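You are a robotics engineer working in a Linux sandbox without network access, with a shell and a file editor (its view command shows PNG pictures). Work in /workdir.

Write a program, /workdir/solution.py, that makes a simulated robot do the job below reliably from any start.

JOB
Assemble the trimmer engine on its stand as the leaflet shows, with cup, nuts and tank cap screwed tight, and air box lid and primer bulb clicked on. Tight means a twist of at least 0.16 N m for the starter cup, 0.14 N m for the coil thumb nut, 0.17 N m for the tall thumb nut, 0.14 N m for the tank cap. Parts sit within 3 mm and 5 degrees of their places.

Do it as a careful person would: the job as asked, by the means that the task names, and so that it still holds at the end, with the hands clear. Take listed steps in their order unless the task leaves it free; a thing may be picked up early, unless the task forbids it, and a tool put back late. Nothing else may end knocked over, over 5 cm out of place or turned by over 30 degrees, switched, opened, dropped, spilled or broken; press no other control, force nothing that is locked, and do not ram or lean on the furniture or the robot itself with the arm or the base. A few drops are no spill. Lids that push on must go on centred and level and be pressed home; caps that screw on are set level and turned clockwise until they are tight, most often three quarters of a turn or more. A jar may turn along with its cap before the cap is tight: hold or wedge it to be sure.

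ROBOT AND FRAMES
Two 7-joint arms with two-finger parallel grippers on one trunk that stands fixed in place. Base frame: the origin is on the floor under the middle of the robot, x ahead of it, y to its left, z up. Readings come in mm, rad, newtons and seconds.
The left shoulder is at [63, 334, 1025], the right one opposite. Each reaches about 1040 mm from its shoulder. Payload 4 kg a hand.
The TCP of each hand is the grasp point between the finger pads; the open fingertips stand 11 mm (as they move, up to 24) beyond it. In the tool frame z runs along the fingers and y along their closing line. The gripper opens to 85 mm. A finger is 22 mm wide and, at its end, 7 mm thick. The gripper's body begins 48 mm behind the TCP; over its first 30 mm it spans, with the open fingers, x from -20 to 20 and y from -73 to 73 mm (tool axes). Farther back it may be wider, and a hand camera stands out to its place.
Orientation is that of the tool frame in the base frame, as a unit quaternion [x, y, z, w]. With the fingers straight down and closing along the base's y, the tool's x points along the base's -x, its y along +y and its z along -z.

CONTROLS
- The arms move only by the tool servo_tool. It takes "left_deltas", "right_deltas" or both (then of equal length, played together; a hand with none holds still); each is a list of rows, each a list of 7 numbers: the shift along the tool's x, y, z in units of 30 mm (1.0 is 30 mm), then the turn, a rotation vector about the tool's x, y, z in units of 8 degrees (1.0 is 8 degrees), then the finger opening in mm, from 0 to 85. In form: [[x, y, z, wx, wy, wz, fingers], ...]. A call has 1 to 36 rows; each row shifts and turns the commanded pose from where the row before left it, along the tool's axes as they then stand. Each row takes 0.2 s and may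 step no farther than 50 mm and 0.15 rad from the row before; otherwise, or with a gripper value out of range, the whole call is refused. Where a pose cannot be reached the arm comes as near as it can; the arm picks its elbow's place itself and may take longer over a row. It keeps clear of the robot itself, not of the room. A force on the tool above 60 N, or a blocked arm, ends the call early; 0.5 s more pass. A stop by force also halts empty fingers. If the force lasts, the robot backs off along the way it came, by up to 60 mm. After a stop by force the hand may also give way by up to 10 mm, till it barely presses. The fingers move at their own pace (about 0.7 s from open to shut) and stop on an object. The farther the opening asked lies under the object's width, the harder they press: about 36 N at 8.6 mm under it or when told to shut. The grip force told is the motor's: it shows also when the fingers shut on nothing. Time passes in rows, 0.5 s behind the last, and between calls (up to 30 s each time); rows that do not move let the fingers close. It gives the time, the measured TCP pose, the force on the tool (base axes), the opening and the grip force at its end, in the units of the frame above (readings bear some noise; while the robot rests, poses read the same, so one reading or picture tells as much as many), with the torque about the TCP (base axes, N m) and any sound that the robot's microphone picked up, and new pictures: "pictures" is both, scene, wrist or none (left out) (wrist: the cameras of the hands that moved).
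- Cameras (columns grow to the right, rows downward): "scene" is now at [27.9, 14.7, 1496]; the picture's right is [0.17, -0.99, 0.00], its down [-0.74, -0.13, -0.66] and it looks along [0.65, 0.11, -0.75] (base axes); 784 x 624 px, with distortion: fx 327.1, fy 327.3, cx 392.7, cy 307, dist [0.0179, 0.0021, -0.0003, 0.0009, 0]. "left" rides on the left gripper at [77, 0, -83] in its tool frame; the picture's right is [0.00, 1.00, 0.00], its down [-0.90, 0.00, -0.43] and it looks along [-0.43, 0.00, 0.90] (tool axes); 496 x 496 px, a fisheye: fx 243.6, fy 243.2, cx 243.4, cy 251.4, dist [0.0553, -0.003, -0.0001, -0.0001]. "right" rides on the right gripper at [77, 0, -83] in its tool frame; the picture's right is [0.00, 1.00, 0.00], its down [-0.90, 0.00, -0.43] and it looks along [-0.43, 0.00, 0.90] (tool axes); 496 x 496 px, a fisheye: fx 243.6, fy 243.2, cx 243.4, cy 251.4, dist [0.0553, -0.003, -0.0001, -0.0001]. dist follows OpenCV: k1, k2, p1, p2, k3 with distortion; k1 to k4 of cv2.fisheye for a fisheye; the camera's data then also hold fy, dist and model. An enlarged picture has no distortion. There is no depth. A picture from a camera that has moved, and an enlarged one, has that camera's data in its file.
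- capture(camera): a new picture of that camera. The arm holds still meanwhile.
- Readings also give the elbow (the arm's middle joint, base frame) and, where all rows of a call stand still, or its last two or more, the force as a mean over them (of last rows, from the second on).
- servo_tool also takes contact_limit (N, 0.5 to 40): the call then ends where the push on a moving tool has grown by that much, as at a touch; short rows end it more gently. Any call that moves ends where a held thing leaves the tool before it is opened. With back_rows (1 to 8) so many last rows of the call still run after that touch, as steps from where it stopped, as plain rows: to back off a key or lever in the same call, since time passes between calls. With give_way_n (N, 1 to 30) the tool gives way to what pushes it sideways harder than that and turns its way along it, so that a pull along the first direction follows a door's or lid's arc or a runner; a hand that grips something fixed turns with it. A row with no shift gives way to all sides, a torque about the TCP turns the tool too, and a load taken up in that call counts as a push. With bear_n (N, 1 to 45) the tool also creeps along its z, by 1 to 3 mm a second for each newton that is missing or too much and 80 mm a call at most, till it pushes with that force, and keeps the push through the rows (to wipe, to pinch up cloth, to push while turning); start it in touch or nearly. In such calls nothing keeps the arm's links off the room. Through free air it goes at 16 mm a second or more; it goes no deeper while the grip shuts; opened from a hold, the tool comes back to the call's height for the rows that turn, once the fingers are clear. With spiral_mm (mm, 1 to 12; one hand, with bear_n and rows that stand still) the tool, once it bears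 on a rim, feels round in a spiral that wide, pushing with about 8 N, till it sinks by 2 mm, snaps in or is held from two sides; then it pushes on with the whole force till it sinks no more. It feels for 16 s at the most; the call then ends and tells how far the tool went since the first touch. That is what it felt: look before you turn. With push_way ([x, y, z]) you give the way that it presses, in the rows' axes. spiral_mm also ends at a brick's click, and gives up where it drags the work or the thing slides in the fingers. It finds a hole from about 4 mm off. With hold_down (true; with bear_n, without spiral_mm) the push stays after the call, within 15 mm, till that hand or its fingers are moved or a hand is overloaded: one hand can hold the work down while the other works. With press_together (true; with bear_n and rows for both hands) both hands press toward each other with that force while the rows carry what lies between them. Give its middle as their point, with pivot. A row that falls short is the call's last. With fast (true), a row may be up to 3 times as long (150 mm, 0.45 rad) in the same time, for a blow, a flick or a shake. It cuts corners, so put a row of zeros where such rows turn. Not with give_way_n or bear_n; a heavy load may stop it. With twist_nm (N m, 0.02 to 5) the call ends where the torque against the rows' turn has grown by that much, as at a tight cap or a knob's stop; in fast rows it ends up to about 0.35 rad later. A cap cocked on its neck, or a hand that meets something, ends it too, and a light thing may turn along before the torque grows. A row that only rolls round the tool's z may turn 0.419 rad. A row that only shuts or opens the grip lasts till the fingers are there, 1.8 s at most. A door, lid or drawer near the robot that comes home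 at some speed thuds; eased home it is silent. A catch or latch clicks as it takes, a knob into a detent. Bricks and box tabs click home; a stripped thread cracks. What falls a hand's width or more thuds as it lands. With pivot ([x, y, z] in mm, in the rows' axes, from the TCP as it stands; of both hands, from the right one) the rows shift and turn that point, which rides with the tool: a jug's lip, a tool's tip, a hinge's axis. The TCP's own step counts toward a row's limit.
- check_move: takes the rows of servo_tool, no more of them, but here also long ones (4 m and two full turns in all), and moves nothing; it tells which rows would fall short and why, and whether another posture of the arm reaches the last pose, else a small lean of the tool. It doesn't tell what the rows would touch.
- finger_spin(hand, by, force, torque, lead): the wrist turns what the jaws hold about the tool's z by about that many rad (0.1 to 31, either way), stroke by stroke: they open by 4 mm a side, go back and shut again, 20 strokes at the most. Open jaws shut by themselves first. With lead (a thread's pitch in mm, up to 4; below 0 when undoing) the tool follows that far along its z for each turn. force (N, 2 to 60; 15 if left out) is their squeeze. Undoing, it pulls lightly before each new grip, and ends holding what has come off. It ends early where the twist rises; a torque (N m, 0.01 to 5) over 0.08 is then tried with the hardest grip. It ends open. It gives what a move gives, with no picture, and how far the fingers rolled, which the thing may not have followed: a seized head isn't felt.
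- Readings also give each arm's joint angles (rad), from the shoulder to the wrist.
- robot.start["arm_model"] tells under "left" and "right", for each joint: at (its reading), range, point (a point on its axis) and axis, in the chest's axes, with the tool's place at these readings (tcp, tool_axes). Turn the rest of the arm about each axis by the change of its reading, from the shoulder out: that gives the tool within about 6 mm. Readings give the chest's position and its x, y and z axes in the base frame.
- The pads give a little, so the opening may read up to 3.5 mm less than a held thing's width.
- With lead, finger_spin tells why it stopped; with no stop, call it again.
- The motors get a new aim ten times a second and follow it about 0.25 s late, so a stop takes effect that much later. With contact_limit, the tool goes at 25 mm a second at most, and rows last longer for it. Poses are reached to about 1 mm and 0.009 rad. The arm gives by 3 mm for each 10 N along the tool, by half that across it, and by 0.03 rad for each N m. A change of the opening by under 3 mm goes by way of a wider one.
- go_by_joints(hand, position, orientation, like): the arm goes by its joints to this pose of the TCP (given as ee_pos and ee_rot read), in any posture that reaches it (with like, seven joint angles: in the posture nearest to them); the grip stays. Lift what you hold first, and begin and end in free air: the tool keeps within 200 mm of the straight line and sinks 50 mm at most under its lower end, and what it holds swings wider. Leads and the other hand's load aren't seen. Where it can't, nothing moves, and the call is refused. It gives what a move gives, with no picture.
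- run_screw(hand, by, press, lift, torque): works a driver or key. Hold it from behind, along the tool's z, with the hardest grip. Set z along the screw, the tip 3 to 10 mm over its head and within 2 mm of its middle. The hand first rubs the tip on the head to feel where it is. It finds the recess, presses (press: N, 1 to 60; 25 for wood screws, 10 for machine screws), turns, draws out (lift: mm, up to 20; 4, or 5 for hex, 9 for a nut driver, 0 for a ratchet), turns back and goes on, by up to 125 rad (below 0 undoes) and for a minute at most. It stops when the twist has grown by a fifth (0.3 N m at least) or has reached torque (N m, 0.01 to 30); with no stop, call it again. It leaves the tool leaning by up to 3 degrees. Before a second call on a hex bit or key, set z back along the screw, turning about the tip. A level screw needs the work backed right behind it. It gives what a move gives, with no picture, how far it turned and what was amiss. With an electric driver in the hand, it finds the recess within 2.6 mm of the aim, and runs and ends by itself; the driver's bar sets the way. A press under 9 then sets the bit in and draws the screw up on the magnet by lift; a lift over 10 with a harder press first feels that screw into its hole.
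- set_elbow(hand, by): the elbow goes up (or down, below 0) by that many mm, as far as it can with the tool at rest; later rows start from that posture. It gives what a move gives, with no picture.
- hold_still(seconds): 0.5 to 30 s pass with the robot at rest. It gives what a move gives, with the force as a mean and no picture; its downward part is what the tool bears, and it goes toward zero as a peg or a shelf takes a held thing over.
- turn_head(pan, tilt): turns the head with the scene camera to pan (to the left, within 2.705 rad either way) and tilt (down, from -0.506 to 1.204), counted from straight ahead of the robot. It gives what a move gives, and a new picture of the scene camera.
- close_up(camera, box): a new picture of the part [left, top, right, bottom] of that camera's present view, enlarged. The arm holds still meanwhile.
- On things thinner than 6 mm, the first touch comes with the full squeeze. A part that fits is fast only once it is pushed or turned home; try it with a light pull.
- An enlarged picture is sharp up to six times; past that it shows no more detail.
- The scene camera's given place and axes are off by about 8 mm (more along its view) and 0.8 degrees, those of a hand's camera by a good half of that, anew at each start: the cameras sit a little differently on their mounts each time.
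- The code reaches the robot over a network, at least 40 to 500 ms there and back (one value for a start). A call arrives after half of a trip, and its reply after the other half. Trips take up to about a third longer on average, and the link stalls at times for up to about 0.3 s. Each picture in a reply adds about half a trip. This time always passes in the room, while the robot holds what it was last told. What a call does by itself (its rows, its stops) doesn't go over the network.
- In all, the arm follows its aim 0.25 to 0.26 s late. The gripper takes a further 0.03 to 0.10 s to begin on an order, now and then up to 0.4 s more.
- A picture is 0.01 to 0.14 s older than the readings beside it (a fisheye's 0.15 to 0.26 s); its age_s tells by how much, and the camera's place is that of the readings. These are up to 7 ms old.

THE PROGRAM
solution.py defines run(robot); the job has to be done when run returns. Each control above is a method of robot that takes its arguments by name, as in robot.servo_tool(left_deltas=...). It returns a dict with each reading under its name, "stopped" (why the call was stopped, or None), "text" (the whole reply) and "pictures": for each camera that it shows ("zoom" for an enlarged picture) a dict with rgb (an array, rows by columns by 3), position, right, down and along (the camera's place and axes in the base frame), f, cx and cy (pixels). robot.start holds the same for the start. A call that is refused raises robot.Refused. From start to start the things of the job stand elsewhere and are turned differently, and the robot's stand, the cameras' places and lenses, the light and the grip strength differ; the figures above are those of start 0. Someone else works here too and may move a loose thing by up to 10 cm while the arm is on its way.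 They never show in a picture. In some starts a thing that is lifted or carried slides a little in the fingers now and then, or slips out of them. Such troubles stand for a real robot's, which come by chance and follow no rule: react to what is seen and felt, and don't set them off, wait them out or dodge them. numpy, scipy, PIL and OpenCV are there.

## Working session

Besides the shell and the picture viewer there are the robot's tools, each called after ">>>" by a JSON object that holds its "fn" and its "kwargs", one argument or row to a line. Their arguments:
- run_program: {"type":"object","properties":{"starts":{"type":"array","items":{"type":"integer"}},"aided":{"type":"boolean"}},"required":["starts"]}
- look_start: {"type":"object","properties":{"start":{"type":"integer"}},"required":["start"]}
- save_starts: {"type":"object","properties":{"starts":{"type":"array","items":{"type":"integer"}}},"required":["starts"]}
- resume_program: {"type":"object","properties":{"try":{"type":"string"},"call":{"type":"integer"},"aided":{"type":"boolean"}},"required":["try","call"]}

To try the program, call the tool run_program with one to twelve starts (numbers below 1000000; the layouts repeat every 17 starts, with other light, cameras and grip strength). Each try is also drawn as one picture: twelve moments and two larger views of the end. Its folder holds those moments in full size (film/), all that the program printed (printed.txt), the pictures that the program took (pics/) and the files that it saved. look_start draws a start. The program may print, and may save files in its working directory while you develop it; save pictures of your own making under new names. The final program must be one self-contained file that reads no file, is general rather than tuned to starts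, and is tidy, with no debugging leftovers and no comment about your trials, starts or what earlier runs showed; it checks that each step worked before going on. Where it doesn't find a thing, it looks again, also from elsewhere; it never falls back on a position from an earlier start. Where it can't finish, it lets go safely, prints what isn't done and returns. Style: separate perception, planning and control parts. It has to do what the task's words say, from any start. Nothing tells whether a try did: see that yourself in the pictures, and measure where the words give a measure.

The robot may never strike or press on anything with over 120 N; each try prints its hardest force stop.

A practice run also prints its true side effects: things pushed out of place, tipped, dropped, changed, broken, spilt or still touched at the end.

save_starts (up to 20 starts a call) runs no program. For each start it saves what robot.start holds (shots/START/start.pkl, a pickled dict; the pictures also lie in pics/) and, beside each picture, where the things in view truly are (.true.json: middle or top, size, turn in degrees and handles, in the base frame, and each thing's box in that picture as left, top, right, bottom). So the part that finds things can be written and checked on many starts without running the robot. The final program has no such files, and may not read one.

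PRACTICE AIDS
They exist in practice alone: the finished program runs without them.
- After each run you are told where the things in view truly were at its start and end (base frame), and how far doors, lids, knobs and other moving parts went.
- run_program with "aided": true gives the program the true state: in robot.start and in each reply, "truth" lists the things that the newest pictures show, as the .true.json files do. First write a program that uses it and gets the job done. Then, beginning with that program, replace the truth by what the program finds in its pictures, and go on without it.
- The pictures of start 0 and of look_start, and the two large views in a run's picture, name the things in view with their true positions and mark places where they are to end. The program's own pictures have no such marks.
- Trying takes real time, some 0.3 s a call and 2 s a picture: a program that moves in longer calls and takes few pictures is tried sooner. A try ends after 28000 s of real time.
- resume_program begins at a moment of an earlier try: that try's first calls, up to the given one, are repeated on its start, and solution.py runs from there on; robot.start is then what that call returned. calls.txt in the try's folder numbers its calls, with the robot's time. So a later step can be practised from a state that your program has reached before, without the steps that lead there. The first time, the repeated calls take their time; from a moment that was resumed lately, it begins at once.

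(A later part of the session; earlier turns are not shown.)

```bash
cd /workdir/dev; cat src/a_geometry.py src/b_models.py
```

```text
import math
from dataclasses import dataclass
from functools import cached_property, lru_cache
from itertools import product
from operator import itemgetter

import cv2
import numpy as np
from scipy.spatial.transform import Rotation

# ======================================================================
# Geometry: poses are 4x4 matrices, lengths are in mm, angles in degrees
# ======================================================================

UP = np.array([0.0, 0.0, 1.0])
first = itemgetter(0)


def frame(position=(0, 0, 0), rotation=None):
    pose = np.eye(4)
    pose[:3, 3] = position
    if rotation is not None:
        pose[:3, :3] = rotation
    return pose


def shift(x=0.0, y=0.0, z=0.0):
    return frame((x, y, z))


def turn(axis, degrees):
    return frame(rotation=Rotation.from_euler(axis, degrees, degrees=True).as_matrix())


def twist(six):
    """Pose from a shift and a rotation vector in degrees."""
    return frame(six[:3], Rotation.from_rotvec(np.radians(six[3:])).as_matrix())


def untwist(pose):
    return np.r_[pose[:3, 3], np.degrees(Rotation.from_matrix(pose[:3, :3]).as_rotvec())]


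def inverse(pose):
    return frame(-pose[:3, :3].T @ pose[:3, 3], pose[:3, :3].T)


def apply(pose, points):
    return np.asarray(points, float) @ pose[:3, :3].T + pose[:3, 3]


def unit(vectors):
    return vectors / np.maximum(np.linalg.norm(vectors, axis=-1, keepdims=True), 1e-9)


def wrap(degrees, period=360.0):
    return (degrees + period / 2) % period - period / 2


def heading(pose):
    return math.degrees(math.atan2(pose[1, 0], pose[0, 0]))


def lean(pose):
    """Angle between a pose's z axis and the vertical."""
    return math.degrees(math.acos(np.clip(pose[2, 2], -1, 1)))


def flat(x, y, z, yaw=0.0):
    return shift(x, y, z) @ turn('z', yaw)


def box_distance(a, b):
    """Signed distance from a box, given how far beyond its faces a point lies along two axes."""
    return np.sqrt(np.maximum(a, 0) ** 2 + np.maximum(b, 0) ** 2) + np.minimum(np.maximum(a, b), 0)


class Slab:
    """An upright box with rounded corners; a cylinder when the corners take it all.

    `edges` names the outlines that show in pictures: t(op), b(ottom) and the s(ides).
    `soft` is the radius of the bottom and the top edge. A `hole` is cut out of its shape.
    """

    def __init__(self, length, width, corner, bottom, top, at=(0, 0), soft=(0.0, 0.0),
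                 edges='tbs', hole=False, pose=None):
        self.core = np.array([length / 2 - corner, width / 2 - corner])
        self.corner, self.bottom, self.top = corner, bottom, top
        self.soft, self.edges, self.hole = soft, edges, hole
        self.pose = shift(*at) @ (np.eye(4) if pose is None else pose)
        self.back = inverse(self.pose)

    def outline(self, z, spacing):
        """Points and outward normals round the slab at a height."""
        least = 5 if not self.core.any() else 1 if self.corner > 1.6 else 0
        per_corner = int(np.clip(round(self.corner * math.pi / 2 / spacing), least, 14))
        centres, angles = [], []
        signs = np.array([(1, 1), (-1, 1), (-1, -1), (1, -1), (1, 1)])
        for k in range(4):
            count = min(round(2 * self.core[k % 2] / spacing), 24)
            share = np.r_[np.zeros(per_corner), (np.arange(count) + 0.5) / max(count, 1)][:, None]
            centres.append((signs[k] * (1 - share) + signs[k + 1] * share) * self.core)
            angles.append(k + np.r_[(np.arange(per_corner) + 0.5) / max(per_corner, 1), np.ones(count)])
        angles = np.concatenate(angles) * math.pi / 2
        normals = np.c_[np.cos(angles), np.sin(angles), np.zeros(len(angles))]
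        points = np.c_[np.vstack(centres), np.full(len(angles), z)] + self.corner * normals
        return apply(self.pose, points), normals @ self.pose[:3, :3].T

    def flanks(self, eye, spacing):
        """Points and tangents of the two lines where the side turns away from an eye."""
        eye = apply(self.back, eye)
        low, high = self.bottom + self.soft[0], self.top - self.soft[1]
        count = int(np.clip(round((high - low) / spacing), 1, 10))
        z = low + (high - low) * (np.arange(count) + 0.5) / count
        points, tangents = [], []
        for side in (1, -1):
            centre = np.zeros(2)
            for _ in range(3):
                way = eye[:2] - centre
                cosine = self.corner / max(math.hypot(*way), 1e-6)
                angle = math.atan2(way[1], way[0]) + side * math.acos(min(cosine, 1))
                normal = np.array([math.cos(angle), math.sin(angle)])
                centre = np.sign(normal) * self.core
            points.append(np.c_[np.tile(centre + self.corner * normal, (count, 1)), z])
            tangents.append(np.tile(UP * (cosine < 0.8), (count, 1)))
        return apply(self.pose, np.vstack(points)), np.vstack(tangents) @ self.pose[:3, :3].T


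def rod(diameter, bottom, top, **options):
    return Slab(diameter, diameter, diameter / 2, bottom, top, **options)


def bore(diameter, bottom, top, **options):
    return rod(diameter, bottom, top, **{'edges': 'tb', 'hole': True, **options})


def mark(length, width, corner, z, **options):
    """A flat marking on a level face."""
    return Slab(length, width, corner, z - 0.1, z + 0.1, edges='t', **options)


class Shape:
    """A solid made of slabs, with the edges by which it is seen."""

    def __init__(self, *slabs, spacing=2.5):
        self.slabs, self.spacing = slabs, spacing
        self.solids = [s for s in slabs if not s.hole]
        self.hollow = np.array([s.hole for s in slabs])
        self.backs = np.array([s.back[:3] for s in slabs]).transpose(1, 2, 0)
        self.measures = np.array([(*s.core, s.corner, s.bottom, s.top, *s.soft) for s in slabs]).T
        rims = [np.zeros((0, 11))]
        for slab in slabs:
            for name, z, soft, way in (('b', slab.bottom, slab.soft[0], -1), ('t', slab.top, slab.soft[1], 1)):
                if name in slab.edges:
                    points, normals = slab.outline(z, spacing)
                    axes = np.tile(way * slab.pose[:3, 2], (len(points), 1))
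                    free = self._free(slab, points - 0.3 * soft * (normals + axes))
                    rims.append(np.c_[points, normals, axes, np.full(len(points), soft), free])
        self.rims = np.vstack(rims)
        self.hulls = [np.vstack([s.outline(z, 6.0)[0] for z in (s.bottom, s.top)]) for s in self.solids]
        self.skin = np.vstack(self.hulls)
        low, high = self.skin.min(axis=0), self.skin.max(axis=0)
        self.middle, self.height = (low + high) / 2, high[2]
        self.size = float(np.linalg.norm(self.skin - self.middle, axis=1).max())

    @cached_property
    def cloud(self):
        """Points all over the sides and the underside."""
        points = []
        for slab in self.solids:
            spacing = 3.0 + 0.03 * max(slab.core.max(), slab.corner)
            layers = np.linspace(slab.bottom, slab.top, int((slab.top - slab.bottom) / 14) + 2)
            points += [slab.outline(z, spacing)[0] for z in layers]
            rim = points[-len(layers)]
            rings = int((slab.core.min() + slab.corner) / 7)
            points += [(rim + (rim.mean(axis=0) - rim) * k / rings)[::k] for k in range(1, rings + 1)]
        return np.vstack(points)

    def _free(self, slab, points):
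        """Which of a slab's edge points are not merged into other slabs."""
        others = [s is not slab and s.hole == slab.hole and s.top - s.bottom > 0.3 for s in self.slabs]
        return np.all(self._distances(points)[:, others] > 0.05, axis=1)

    def _distances(self, points):
        """Signed distances of points (rows) from the slabs (columns)."""
        length, width, corner, bottom, top, soft_bottom, soft_top = self.measures
        x, y, z = points @ self.backs[:, :3] + self.backs[:, 3:]
        x, y = np.abs(x) - length, np.abs(y) - width
        under, over = bottom + soft_bottom - z, z - top + soft_top
        soft, ends = np.where(under > over, soft_bottom, soft_top), np.maximum(under, over)
        return box_distance(box_distance(x, y) + soft - corner, ends) - soft

    def distance(self, points):
        """Signed distance of points from the surface."""
        each = self._distances(points)
        return np.maximum(each[:, ~self.hollow].min(axis=1), 0.25 - each[:, self.hollow].min(axis=1, initial=1e9))

    def contour(self, eye):
        """All edge points and tangents as seen from an eye, and which of them are real edges."""
        corners, out, axes, soft, free = np.split(self.rims, [3, 6, 9, 10], axis=1)
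        ways = eye - corners + soft * (out + axes)
        sideways, endways = (ways * out).sum(axis=1), (ways * axes).sum(axis=1)
        grazing = sideways * endways < 0
        angle = np.where(grazing, np.arctan2(np.abs(sideways), np.abs(endways)), math.pi / 4)[:, None]
        points = [corners + soft * ((np.cos(angle) - 1) * out + (np.sin(angle) - 1) * axes)]
        tangents = [np.cross(axes, out)]
        real = [(free[:, 0] > 0) & (grazing | (soft[:, 0] <= 1.0))]
        for slab in self.solids:
            if 's' in slab.edges:
                on, along = slab.flanks(eye, self.spacing)
                points.append(on)
                tangents.append(along)
                real.append(along.any(axis=1))
        return np.vstack(points), np.vstack(tangents), np.concatenate(real)

    def hides(self, points, eye, margin=-0.15):
        """Which points this shape hides from an eye; both are given in the shape's frame."""
        ways = unit(eye - points)
        nearest = ((self.middle - points) * ways).sum(axis=1)
        miss = np.linalg.norm(points + nearest[:, None] * ways - self.middle, axis=1)
        half = np.sqrt(np.maximum((self.size + abs(margin)) ** 2 - miss ** 2, 0))
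        gone, end = np.maximum(nearest - half, 0.6), np.minimum(nearest + half, np.linalg.norm(eye - points, axis=1))
        hidden = np.zeros(len(points), bool)
        open_ = np.flatnonzero(gone < end)
        while len(open_):
            room = self.distance(points[open_] + gone[open_, None] * ways[open_]) - margin
            hidden[open_] = room < 0
            gone[open_] += np.maximum(room, np.minimum(0.6 + 0.1 * gone[open_], 3))
            open_ = open_[(room >= 0) & (gone[open_] < end[open_])]
        return hidden


# ======================================================================
# What the leaflet and the kit say: shapes, grips and the order of assembly
# ======================================================================

def pair(make):
    return [make(1), make(-1)]


# The stand's frame: origin on the bench under the crankshaft, x toward the cylinder, z up.
PLATE = Slab(235, 320, 1.5, 0, 7.5, at=(47.5, 5), edges='t')
STAND = Shape(
    PLATE,
    *[rod(6.8, 0, 8.2, at=(47.5 + a * 107.2, 5 + b * 149.9), edges='t') for a in (1, -1) for b in (1, -1)],
    rod(90, 7, 55, edges=''),
    rod(112.7, 54, 60, soft=(0, 0.5), edges='t'),
    Slab(97.3, 94.6, 14, 54, 60, at=(48.65, 0), soft=(0, 0.5), edges='t'),
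    Slab(20, 148, 10, 54, 60, edges=''),
    rod(37.9, 59, 60.6, edges='t'),
    *[rod(7.6, 59, 60.9, at=(a * 21.2, b * 30.8), edges='t') for a in (1, -1) for b in (1, -1)],
    rod(19.2, 59, 62.7, edges='t'),
    rod(12, 59, 91.1, soft=(0, 1), edges='s'),
    rod(8, 90, 104.2, soft=(0, 1.2), edges=''),
    *pair(lambda s: rod(5, 59, 92.3, at=(62, s * 26), soft=(0, 1), edges='s')),
    *pair(lambda s: rod(12, 59, 108.7, at=(0, s * 64), soft=(0, 0.8), edges='s')),
    *pair(lambda s: rod(6, 108, 130.5, at=(0, s * 64), soft=(0, 1), edges='')),
    Slab(44, 60, 2, 7, 62, at=(120.5, 0), edges=''),
    Slab(60, 14, 5, 26, 42, at=(145, 0), edges=''),
    Slab(58, 46, 6, 7, 50, at=(66, 62), edges=''),
    Slab(35.3, 33.2, 3, 25, 50.6, at=(65.4, -70.5), soft=(2, 2), edges='t'),
    Slab(60.8, 48.8, 5, 7, 54.2, at=(66, -116), soft=(0, 0.5), edges='t'),
    Slab(55.1, 43.3, 3, 46.2, 54.3, at=(66, -116), hole=True, edges=''),
    Slab(60, 28, 1, 7, 12, at=(10, -116), edges=''),
    rod(23.4, 7, 46.3, at=(-4, -116), soft=(0, 0.6), edges='ts'),
    rod(7.7, 46, 53.3, at=(-4, -116), soft=(0, 1.5), edges='ts'),
    Slab(135.5, 26.4, 2, 7, 20, at=(20, 121.7), soft=(0, 0.8), edges='t'),
    Slab(24, 80, 2, 7, 18, at=(0, 75), edges=''),
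    *pair(lambda s: rod(6, 19, 35.8, at=(20 + s * 54, 121.7), soft=(0, 1.2), edges='s')),
    spacing=4)

LEAFLET = Shape(Slab(302, 421, 0.5, -2, 0, pose=turn('y', -59.5) @ shift(151), edges='t'),
                Slab(150, 421, 0.5, 0, 3, at=(75, 0), edges=''), spacing=10)

# Colours against that of the bench, as logarithms: lightness, red over green, green over blue.
METAL, WHITE, GREY, SLATE, BLACK = (0.05, -0.03, 0), (0.45, -0.02, 0), (-0.5, -0.02, -0.03), (-0.85, -0.05, -0.14), (-1.35, -0.03, -0.06)
BEIGE, CREAM, GOLD, BRASS = (-0.1, 0.02, 0.04), (0, 0.03, 0.19), (-0.42, 0.1, 0.6), (-0.32, 0.19, 0.79)
YELLOW, ORANGE, BLUE, TEAL = (-0.35, 0.2, 1.65), (-0.28, 0.36, 0.75), (-0.41, -0.62, -0.56), (-0.37, -0.72, -0.13)


@dataclass(frozen=True)
class Grip:
    """Where the pads take a part: the width there, the height of the fingertips' lowest corner
    and of the top of the gripped face, the hand's heading on the part (None: any), the point
    between the pads, and how far that lies off their middle toward the camera's side."""
    width: float
    low: float
    high: float
    heading: float = None
    at: tuple = (0.0, 0.0)
    aside: float = 0.0


@dataclass(frozen=True, eq=False)
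class Kind:
    """A sort of part. Its frame is at its foot, turned as on the stand.

    `period` is the turn after which it looks the same again (0: round).
    """
    name: str
    shape: Shape
    colour: tuple
    period: float
    grips: tuple


def thumb_nut(stem, shoulder, head, height, hole):
    return Shape(rod(stem, 0, shoulder + 1, edges='bs'), rod(head, shoulder, height, soft=(0.5, 0.5)),
                 bore(hole, 0, height), spacing=1.5)


FLYWHEEL = Kind('flywheel', Shape(
    rod(87.6, 0, 11.3, soft=(0.5, 0.5)), rod(78, 1, 17, edges=''),
    rod(33.9, 1, 28.6, soft=(0, 0.5), edges='ts'), bore(13.2, 0, 28.6, edges='t')), METAL, 0, (Grip(34, 19, 28),))
CUP = Kind('starter cup', Shape(
    rod(35, 0, 16.3, soft=(0.5, 0.5)), bore(28.9, 5.7, 16.3, edges='t'), bore(9.9, 0, 5.6), spacing=1.5),
    GOLD, 0, (Grip(35, 3, 16),))
SPACER = Kind('coil spacer', Shape(
    rod(14, 0, 10, soft=(0.3, 0.3)), bore(5.7, 0, 10), spacing=1.2), WHITE, 0, (Grip(14, 1.5, 10, aside=-2), Grip(14, 1.5, 10, aside=5)))
COIL = Kind('ignition coil', Shape(
    Slab(17.9, 69.4, 4, 0, 8.6, soft=(0.3, 0.3)),
    Slab(33, 21.6, 3, 0, 19.3, at=(5.1, 0), soft=(2, 2)), mark(29, 17.6, 1, 19.3, at=(5.1, 0)),
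    *pair(lambda s: Slab(20, 8.4, 0.1, 0, 8.6, at=(-9, s * 16.5))),
    *pair(lambda s: bore(6.5, 0, 8.6, at=(0, s * 26))), spacing=2),
    SLATE, 360, (Grip(21.6, 10, 18, 0, (3, 0)),))
COIL_NUT = Kind('coil thumb nut', thumb_nut(12.6, 12.8, 19.3, 22, 6.3), BRASS, 0, (Grip(19.6, 12, 22),))
BULB = Kind('primer bulb', Shape(
    rod(20.9, 0, 9, soft=(0.5, 0.5)), rod(19.8, 1, 20.1, soft=(0, 9.85), edges='ts'), spacing=1.5),
    TEAL, 0, (Grip(21, 1.5, 9),))
FILTER = Kind('air filter', Shape(
    Slab(54, 42, 3, 0, 17.9, soft=(0.6, 0.6)), mark(47.2, 35.2, 0.3, 17.9)),
    ORANGE, 180, (Grip(42, 9.5, 18, 0), Grip(54, 9.5, 18, 90)))
LID = Kind('air box lid', Shape(
    Slab(67.6, 55.5, 9, 0, 20.2, soft=(0.5, 2.5)), *[mark(2.8, 33.8, 1, 20.2, at=(7 * k, 0)) for k in range(-3, 4)]),
    GREY, 180, (Grip(55.5, 6, 18, 0), Grip(67.6, 6, 18, 90)))
MOUNT = Kind('tank mount', Shape(
    rod(20.9, 0, 7.5, soft=(0.5, 0.5)), rod(11.9, 1, 19.2, soft=(0, 1.5), edges='ts'), bore(6.8, 0, 19.2),
    spacing=1.5), BLACK, 0, (Grip(12, 8.5, 18),))
TANK = Kind('fuel tank', Shape(
    Slab(81.3, 55.3, 10, 0, 51.1, soft=(3, 5.4)), rod(30.5, 50, 66, soft=(0, 0.8), edges='s'),
    bore(24.8, 46, 66, edges='t'), Slab(129.7, 22, 11, 0, 5.3, soft=(0.3, 0.3)),
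    *pair(lambda s: bore(13.1, 0, 5.3, at=(s * 54, 0)))),
    CREAM, 180, (Grip(55.3, 22, 46, 0), Grip(31, 53, 66)))
CAP = Kind('tank cap', Shape(rod(40.6, 0, 18.5, soft=(0.5, 2)), spacing=1.5), YELLOW, 0, (Grip(41, 4, 17),))
COVER = Kind('fan cover', Shape(
    rod(105.7, 0, 52.9, soft=(0.3, 1.5)), Slab(93.7, 87.7, 12, 0, 52.9, at=(46.85, 0), soft=(0.3, 1.5)),
    rod(54.2, 52, 62.4, soft=(0, 0.8), edges='ts'), bore(44.1, 0, 62.4, edges='t'),
    Slab(17.9, 145.6, 8.95, 48.4, 52.9, soft=(0.3, 1)), *pair(lambda s: bore(7.2, 48.4, 52.9, at=(0, s * 64))),
    *[mark(3, 55.6, 1.4, 52.9, at=(59.8 + 8 * k, 0)) for k in range(4)], spacing=3.5),
    BLUE, 360, (Grip(54, 54, 62),))
STARTER = Kind('pull starter', Shape(
    rod(83.6, 0, 18.4, soft=(0.5, 4)), rod(49, 5, 31.7, soft=(0, 2), edges='s'), mark(45, 45, 22.5, 31.7),
    Slab(18.8, 146.6, 9.4, 0, 6, soft=(0.3, 0.3)), *pair(lambda s: bore(7.2, 0, 6, at=(0, s * 64))),
    rod(13.2, -24.2, 24.2, at=(-61.9, 0, 11.6), pose=turn('x', 90), soft=(0.6, 0.6)),
    rod(10.2, -58, -40, at=(0, 0, 11.6), pose=turn('y', 90), edges='s'), spacing=3),
    BEIGE, 360, (Grip(49, 20.5, 30),))
TALL_NUT = Kind('tall thumb nut', thumb_nut(13.4, 16.2, 23.6, 24.8, 6.5), BLACK, 0, (Grip(23.6, 14, 25),))


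@dataclass(frozen=True)
class Thread:
    """The pitch of a thread and the twist (N m) at which it is tight."""
    pitch: float
    tight: float


@dataclass(frozen=True, eq=False)
class Step:
    """A part and its seat on the stand. It meets its pin `entry` above the seat, and slides down
    to `rest` above it; from there it is screwed on its `thread`, or pressed until it `clicks`."""
    kind: Kind
    seat: tuple
    entry: float
    rest: float = 0.0
    thread: Thread = None
    clicks: bool = False


STEPS = (
    Step(FLYWHEEL, (0, 0, 62.9), 41.5),
    Step(CUP, (0, 0, 91.7), 13, 4, Thread(1.25, 0.16)),
    *pair(lambda s: Step(SPACER, (62, s * 26, 60), 32.3)),
    Step(COIL, (62, 0, 70), 22.3),
    *pair(lambda s: Step(COIL_NUT, (62, s * 26, 78.2), 14, 4.8, Thread(0.8, 0.14))),
    Step(BULB, (-4, -116, 46), 7, 1, clicks=True),
    Step(FILTER, (66, -116, 46.2), 8),
    Step(LID, (66, -116, 48), 16, 2, clicks=True),
    *pair(lambda s: Step(MOUNT, (20 + s * 54, 121.7, 20), 15.8)),
    Step(TANK, (20, 121.7, 27.5), 11.7),
    Step(CAP, (20, 121.7, 79), 14.5, 6, Thread(3, 0.14)),
    Step(COVER, (0, 0, 60), 48),
    Step(STARTER, (0, 0, 113), 17.5),
    *pair(lambda s: Step(TALL_NUT, (0, s * 64, 119), 11.5, 6, Thread(1.0, 0.17))),
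)


# The hand, in the tool's frame.
CAMERA_MOUNT = shift(77, 0, -83) @ turn('y', -25.5) @ turn('z', 90)
WIDEST = 85.0
PAD_HALF_WIDTH = 11.0


def fingertip(gap):
    """How far the fingertips stand beyond the TCP: they swing forward as they close."""
    return math.sqrt(57.5 ** 2 - (gap / 2 - 5.6) ** 2) - 33.1


@lru_cache(maxsize=None)
def fingers_shape(gap):
    tip, half = fingertip(gap), gap / 2
    knuckle = 58 + gap / 5.5
    return Shape(
        *pair(lambda s: Slab(22, 7, 0.5, tip - 38, tip, at=(0, s * (half + 3.5)), edges='')),
        *pair(lambda s: Slab(20, 13, 0.5, tip - 40, tip - 16, at=(0, s * (half + 6.5)), edges='')),
        *pair(lambda s: Slab(28, 24, 2, tip - 56, tip - 36, at=(0, s * (half + 12)), edges='')),
        *pair(lambda s: Slab(38, 36, 2, tip - 70, tip - 50, at=(0, s * (half + 16)), edges='')),
        Slab(40, 2 * knuckle, 3, -80, min(tip - 62, -48), edges=''))


HAND_BODY = Shape(
    Slab(76, 130, 20, -150, -78, edges=''), rod(100, -330, -150, edges=''),
    Slab(50, 50, 5, -125, -72, at=(80, 0), edges=''), Slab(50, 100, 10, -200, -140, at=(60, 0), edges=''))
```

```bash
cd /workdir/dev; cat src/c_view.py src/d_finding.py
```

```text
# ======================================================================
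# Perception: shapes are found in pictures by their colours and fitted by their edges
# ======================================================================

class View:
    """A picture without distortion and the pose of its camera (x right, y down, z along)."""

    def __init__(self, picture, pose, screens=()):
        self.rgb, self.pose, self.screens = picture['rgb'], pose, list(screens)
        self.focal, self.centre = picture['f'], np.array([picture['cx'], picture['cy']])
        self.size = np.array(self.rgb.shape[1::-1])
        self.tone = cv2.GaussianBlur(np.sqrt(self.rgb.astype(np.float32) + 4) * 16, (0, 0), 0.9)
        self.smaller = {}

    @property
    def eye(self):
        return self.pose[:3, 3]

    def project(self, points, pose=None):
        local = apply(inverse(self.pose if pose is None else pose), points)
        return self.centre + self.focal * local[..., :2] / np.maximum(local[..., 2:], 1e-3)

    def rays(self, pixels):
        pixels = np.asarray(pixels, float)
        local = np.concatenate([(pixels - self.centre) / self.focal, np.ones_like(pixels[..., :1])], axis=-1)
        return local @ self.pose[:3, :3].T

    def on_level(self, pixels, z):
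        """Where the rays of pixels meet a level plane."""
        rays = self.rays(pixels)
        return self.eye + rays * (z - self.eye[2]) / rays[..., 2:]

    def scale(self, point):
        """Pixels for each mm at a point."""
        return self.focal / apply(inverse(self.pose), point)[2]

    def shows(self, pixels, border=3):
        return np.all((pixels > border) & (pixels < self.size - 1 - border), axis=-1)

    def normals(self, points, tangents):
        along = unit(self.project(points + 0.1 * tangents) - self.project(points))
        return np.c_[-along[:, 1], along[:, 0]]

    def edges_near(self, pixels, normals, reach, least=2.2):
        """For each pixel, the offset along its normal to the likeliest edge, and that edge's strength."""
        steps = np.arange(-math.ceil(reach) - 2, math.ceil(reach) + 2.1, 0.5)
        along = np.c_[normals[:, 1], -normals[:, 0]]
        profile = 0
        for aside in (-1.5, 0, 1.5):
            spots = ((pixels + aside * along)[:, None] + steps[:, None] * normals[:, None]).astype(np.float32)
            profile += cv2.remap(self.tone, spots[..., 0], spots[..., 1], cv2.INTER_CUBIC,
                                 borderMode=cv2.BORDER_REPLICATE) / 3
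        slope = np.linalg.norm(profile[:, 2:] - profile[:, :-2], axis=-1) / math.sqrt(3)
        before, here, after, steps = slope[:, :-2], slope[:, 1:-1], slope[:, 2:], steps[2:-2]
        merit = np.where((here >= before) & (here > after) & (here > least),
                         np.sqrt(here) * np.exp(-0.5 * (steps / (0.7 * reach)) ** 2), 0)
        best = np.arange(len(pixels)), merit.argmax(axis=1)
        bend = np.minimum(before[best] - 2 * here[best] + after[best], -1e-6)
        offset = steps[best[1]] + 0.25 * np.clip((before[best] - after[best]) / bend, -1, 1)
        return offset, np.where(merit[best] > 0, here[best], 0)

    def reduced(self, factor):
        factor = min(1.0, 2 ** (round(4 * math.log2(factor)) / 4))
        if factor not in self.smaller:
            rgb = cv2.resize(self.rgb, None, fx=factor, fy=factor, interpolation=cv2.INTER_AREA)
            cx, cy = (self.centre + 0.5) * factor - 0.5
            self.smaller[factor] = View({'rgb': rgb, 'f': self.focal * factor, 'cx': cx, 'cy': cy}, None, self.screens)
        self.smaller[factor].pose = self.pose
        return self.smaller[factor]

    @cached_property
    def edge_maps(self):
        """For eight directions, how surely an edge runs across that direction near each pixel."""
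        dx, dy = (cv2.Sobel(self.tone, cv2.CV_32F, *order, scale=1 / 8) for order in ((1, 0), (0, 1)))
        slopes = [np.linalg.norm(dx * math.cos(k * math.pi / 8) + dy * math.sin(k * math.pi / 8), axis=2)
                  for k in range(8)]
        clean = [np.maximum(slopes[k] - 1.2 * slopes[k - 4] - 1.0, 0) for k in range(8)]
        return np.array([slope / (slope + 6) for slope in clean], np.float32)

    def silhouette(self, things, grow=0, floor=0.0):
        """The pixels that shapes at their poses cover, with all that lies under `floor` raised to it."""
        mask = np.zeros(self.rgb.shape[:2], np.uint8)
        for shape, pose in things:
            for hull in shape.hulls:
                corners = self.project(np.maximum(apply(pose, hull), (-np.inf, -np.inf, floor)))
                cv2.fillConvexPoly(mask, cv2.convexHull(np.clip(corners, -5000, 5000).round().astype(np.int32)), 1)
        return cv2.dilate(mask, np.ones((2 * grow + 1, 2 * grow + 1))) > 0

    def unscreened(self, points, screens):
        """Which points no other thing hides."""
        seen = np.ones(len(points), bool)
        for shape, pose in screens:
            back = inverse(pose)
            seen[seen] = ~shape.hides(apply(back, points[seen]), apply(back, self.eye), margin=0.4)
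        return seen

    def edges_of(self, shape, pose, screens=(), inside=True):
        """A shape's edge points and tangents, in its own frame, that this picture should show."""
        eye = apply(inverse(pose), self.eye)
        points, tangents, seen = shape.contour(eye)
        placed = apply(pose, points)
        if inside:
            seen &= self.shows(self.project(placed))
        seen[seen] = ~shape.hides(points[seen], eye)
        seen[seen] = self.unscreened(placed[seen], [*self.screens, *screens])
        return points[seen], tangents[seen]


def fit_edges(views, shape, model, spreads, reaches, screens=()):
    """Adjusts numbers until a shape's edges lie on those of the pictures.

    `model(numbers, view)` gives the camera's and the shape's pose; `spreads` says how far each
    number may be from zero, and `reaches` how far (mm) edges are looked for, round by round.
    """
    spreads = np.asarray(spreads, float)
    numbers, free = np.zeros(len(spreads)), np.flatnonzero(spreads)
    given = [view.pose for view in views]
    for reach in reaches:
        rows, misses, weights, widths = [], [], [], []
        for view, camera in zip(views, given):
            view.pose, pose = model(numbers, camera)
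            points, tangents = view.edges_of(shape, pose, screens)
            if len(points) < 6:
                continue
            scale = view.scale(apply(pose, points.mean(axis=0)))
            pixels = view.project(apply(pose, points))
            normals = view.normals(apply(pose, points), tangents @ pose[:3, :3].T)
            width = max(2.0, reach * scale)
            offsets, strengths = view.edges_near(pixels, normals, width)
            moved = (model(numbers + 1e-3 * np.eye(len(numbers))[k], camera) for k in free)
            rows.append(np.stack([((view.project(apply(p, points), c) - pixels) * normals).sum(axis=1) / 1e-3
                                  for c, p in moved], axis=1))
            misses.append(offsets)
            weights.append(np.sqrt(np.minimum(strengths / 10, 1)) / max(1.0, 0.35 * scale))
            widths.append(np.full(len(points), 0.3 * width))
        if not rows:
            break
        rows, misses, weights, widths = np.vstack(rows), *map(np.concatenate, (misses, weights, widths))
        step = np.zeros(len(free))
        for _ in range(8):
            trust = weights / np.sqrt(1 + ((rows @ step - misses) / widths) ** 2)
            step = np.linalg.lstsq(np.vstack([rows * trust[:, None], np.diag(1 / spreads[free])]),
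                                   np.r_[misses * trust, -numbers[free] / spreads[free]], rcond=None)[0]
        numbers[free] += step
    for view, camera in zip(views, given):
        view.pose = camera
    return numbers


def fit_pose(views, shape, guess, spreads, reaches=(2.5, 1.5, 0.8, 0.5, 0.5), about=None, screens=()):
    """Fits a shape's pose; `spreads` are its six freedoms along and about the axes of `about`."""
    about = guess if about is None else about
    rest = inverse(about) @ guess
    numbers = fit_edges(views, shape, lambda six, camera: (camera, about @ twist(six) @ rest),
                        spreads, reaches, screens)
    return about @ twist(numbers) @ rest


def edge_support(view, shape, pose, screens=(), slack=0.45):
    """The share of a shape's visible edges that the picture has in the right place."""
    points, tangents = view.edges_of(shape, pose, screens)
    if len(points) < 12:
        return 0.0
    points, tangents = apply(pose, points), tangents @ pose[:3, :3].T
    slack = max(1.0, slack * view.scale(points.mean(axis=0)))
    offsets, strengths = view.edges_near(view.project(points), view.normals(points, tangents), 1.5 * slack)
    return float(np.mean((np.abs(offsets) < slack) * np.minimum(strengths / 4, 1)))


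def match_edges(view, shape, guesses, radius, keep=1):
    """Slides each guessed pose level by up to `radius`; gives the poses whose edges match best."""
    middle = apply(guesses[0], shape.middle)
    small = view.reduced((0.3 + 18 / shape.size) / view.scale(middle))
    span = int(radius * small.scale(middle)) + 1
    border = span + int(2 * shape.size * small.scale(middle))
    maps = np.pad(small.edge_maps, ((0, 0), (border, border), (border, border)), constant_values=0.1)
    results = []
    for guess in guesses:
        points, tangents = small.edges_of(shape, guess, inside=False)
        points, tangents = apply(guess, points), tangents @ guess[:3, :3].T
        normals = small.normals(points, tangents)
        bins = np.round(np.arctan2(normals[:, 1], normals[:, 0]) * 8 / math.pi).astype(int) % 8
        corners = np.round(small.project(points)).astype(int) + border - span
        usable = np.all((corners >= 0) & (corners + 2 * span < maps.shape[:0:-1]), axis=1)
        if usable.sum() < 12:
            continue
        total = sum(maps[k, v:v + 2 * span + 1, u:u + 2 * span + 1]
                    for k, (u, v) in zip(bins[usable], corners[usable])) / usable.sum()
        _, best, _, place = cv2.minMaxLoc(total)
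        centre = points.mean(axis=0)
        moved = small.on_level(small.project(centre) + place - span, centre[2])
        results.append((best, frame(moved - centre) @ guess))
    return [pose for _, pose in sorted(results, key=lambda result: -result[0])[:keep]]


def level_pose(pose):
    return flat(*pose[:3, 3], heading(pose))


def find_stand(view):
    """The stand's pose from a picture that shows its whole red plate, or None."""
    red, green, blue = cv2.split(view.rgb.astype(np.float32) + 8)
    mask = ((red > 1.6 * green) & (blue > 0.8 * green)).astype(np.uint8)
    count, labels, stats, _ = cv2.connectedComponentsWithStats(mask)
    if count < 2:
        return None
    rows, columns = np.nonzero(labels == 1 + stats[1:, cv2.CC_STAT_AREA].argmax())
    drop = 500.0
    spots = (view.on_level(np.c_[columns, rows], view.eye[2] - drop) - view.eye)[:, :2]
    middle, sides, angle = cv2.minAreaRect(spots.astype(np.float32))
    scale = 2 * (PLATE.core + PLATE.corner).sum() / max(sum(sides), 1)
    plate = flat(*(view.eye + scale * np.r_[middle, -drop]), angle + 90 * (sides[0] > sides[1]))
    poses = [fit_pose([view], STAND, plate @ turn('z', half) @ inverse(PLATE.pose @ shift(z=PLATE.top)),
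                      (10, 10, 20, 0, 0, 3), (8, 5, 3, 2, 1.5, 1)) for half in (0, 180)]
    best = max(poses, key=lambda pose: edge_support(view, STAND, pose))
    return best if edge_support(view, STAND, best) > 0.5 else None


def calibrate_hand(views, guess):
    """The error of a hand camera's mount, the stand's pose, and how well the pictures agree with both."""
    guess = match_edges(views[0], STAND, [shift(z=z) @ guess for z in range(-36, 37, 9)], 40)[0]

    def model(numbers, camera):
        return camera @ twist(numbers[:6]), guess @ flat(*numbers[6:])

    numbers = fit_edges(views, STAND, model, (5, 5, 7, 0.5, 0.5, 0.5, 10, 10, 20, 2), (8, 5, 3, 2, 1.2, 0.8, 0.5, 0.5))
    for view in views:
        view.pose, stand = model(numbers, view.pose)
    return twist(numbers[:6]), stand, min(edge_support(view, STAND, stand) for view in views)


def calibrate_head(view, seen, stand):
    """The error of the scene camera's pose, from where it sees the stand and where that is."""
    rough = inverse(view.pose) @ stand @ inverse(seen) @ view.pose
    numbers = fit_edges([view], STAND, lambda six, camera: (camera @ rough @ twist(six), stand),
                        (8, 8, 12, 0.8, 0.8, 0.8), (3, 2, 1.2, 1, 1))
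    return rough @ twist(numbers)


def find_leaflet(view, stand):
    """The pose of the board that carries the leaflet, or None."""
    poses = []
    for y in (-150, 0, 150):
        guesses = [stand @ flat(240, y, 0, yaw) for yaw in range(-24, 25, 3)]
        poses += [fit_pose([view], LEAFLET, pose, (20, 20, 0, 0, 0, 5), (15, 10, 6, 3, 2))
                  for pose in match_edges(view, LEAFLET, guesses, 130, keep=2)]
    best = max(poses, key=lambda pose: edge_support(view, LEAFLET, pose, slack=2.5), default=None)
    return best if best is not None and edge_support(view, LEAFLET, best, slack=2.5) > 0.5 else None


def likeness(shades, colour):
    spread = 0.08 + 0.2 * math.hypot(*colour[1:])
    return np.exp(-0.5 * (((shades - np.float32(colour)) / np.float32((0.3, spread, spread))) ** 2).sum(axis=-1))


class Search:
    """Looks for parts on the bench in one view."""

    def __init__(self, view, level, fixtures):
        self.view, self.level = view, level
        logs = np.log(cv2.GaussianBlur(view.rgb.astype(np.float32), (0, 0), 0.8) + 12)
        bench = logs[~view.silhouette([*fixtures, *view.screens])]
        red, green, blue = cv2.split(logs - np.median(bench[::7], axis=0) if len(bench) else logs)
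        self.shades = np.dstack([(red + green + blue) / 3, red - green, green - blue])
        self.scale = view.scale(view.on_level(view.size / 2, level))

    def spots(self, kind, count, known):
        """Merits and places of spots that have edges and a part's colour over about its size."""
        height, reach = self.level + 0.6 * kind.shape.height, kind.shape.size * self.scale
        free = ~self.view.silhouette([*known, *self.view.screens], grow=2, floor=height)
        near = np.ones((2 * int(3 * self.scale) + 1,) * 2)
        busy = cv2.dilate(free * np.clip(2.5 * self.view.edge_maps.max(axis=0) - 0.5, 0, 1), near)
        merit = likeness(self.shades, kind.colour) * busy * free
        for _ in range(2):
            merit = cv2.blur(merit, (2 * int(0.55 * reach) + 1,) * 2)
        for _ in range(count):
            _, best, _, pixel = cv2.minMaxLoc(merit)
            if best < 0.06:
                break
            cv2.circle(merit, pixel, int(1.3 * reach), 0, -1)
            yield best, self.view.on_level(pixel, height)

    def quality(self, kind, pose, known):
        """How well the edges and the colour at a pose agree with a part, from 0 to 1."""
        inside = self.view.silhouette([(kind.shape, pose)])
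        shown = self.view.shows(self.view.project(apply(pose, kind.shape.skin))).mean()
        if inside.sum() < 20:
            return 0.0
        colour = np.percentile(likeness(self.shades[inside], kind.colour), 75)
        return shown * edge_support(self.view, kind.shape, pose, known) * min(1.0, 2 * colour)

    def examine(self, kind, spot, known):
        """The quality and pose of the best fit of a part near a spot."""
        guesses = [flat(*spot[:2], self.level, yaw) @ shift(*-kind.shape.middle[:2])
                   for yaw in np.arange(0, kind.period or 1, 7.5)]
        poses = [fit_pose([self.view], kind.shape, guess, (4, 4, 0, 0, 0, 6 * bool(kind.period)),
                          (4, 2.5, 1.5, 1, 1), screens=known)
                 for guess in match_edges(self.view, kind.shape, guesses, 4 + 0.5 * kind.shape.size, keep=3)]
        return max(((self.quality(kind, pose, known), pose) for pose in poses), key=first, default=(0.0, None))


def overlap(one, other):
    """Whether two shapes at their poses run into each other."""
    apart = np.linalg.norm(apply(one[1], one[0].middle) - apply(other[1], other[0].middle))
    if apart > one[0].size + other[0].size:
        return False
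    return apart < min(one[0].size, other[0].size) or any(
        a.distance(apply(inverse(at) @ pose, b.skin * 0.8 + b.middle * 0.2)).min() < -1.0
        for (a, at), (b, pose) in ((one, other), (other, one)))


def best_first(fits):
    """The sure fits as they come, then the fair ones by their quality."""
    fair = []
    for fit in fits:
        if fit[0] > 0.7:
            yield fit
        elif fit[0] > 0.55:
            fair.append(fit)
    yield from sorted(fair, key=first, reverse=True)


def find_parts(views, kinds, level, known):
    """Poses on the bench for a list of kinds, with None for those that no view shows."""
    searches = [Search(view, level, known) for view in views]
    known, poses = list(known), [None] * len(kinds)
    for kind in sorted(dict.fromkeys(kinds), key=lambda kind: -kind.shape.size):
        wanted = [k for k, other in enumerate(kinds) if other is kind]
        spots = [(*spot, search) for search in searches for spot in search.spots(kind, len(wanted) + 4, known)]
        for _, pose in best_first(search.examine(kind, spot, known)
                                  for _, spot, search in sorted(spots, key=first, reverse=True)):
            if not any(overlap((kind.shape, pose), thing) for thing in known):
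                poses[wanted.pop(0)] = pose
                known.append((kind.shape, pose))
            if not wanted:
                break
    return poses
```

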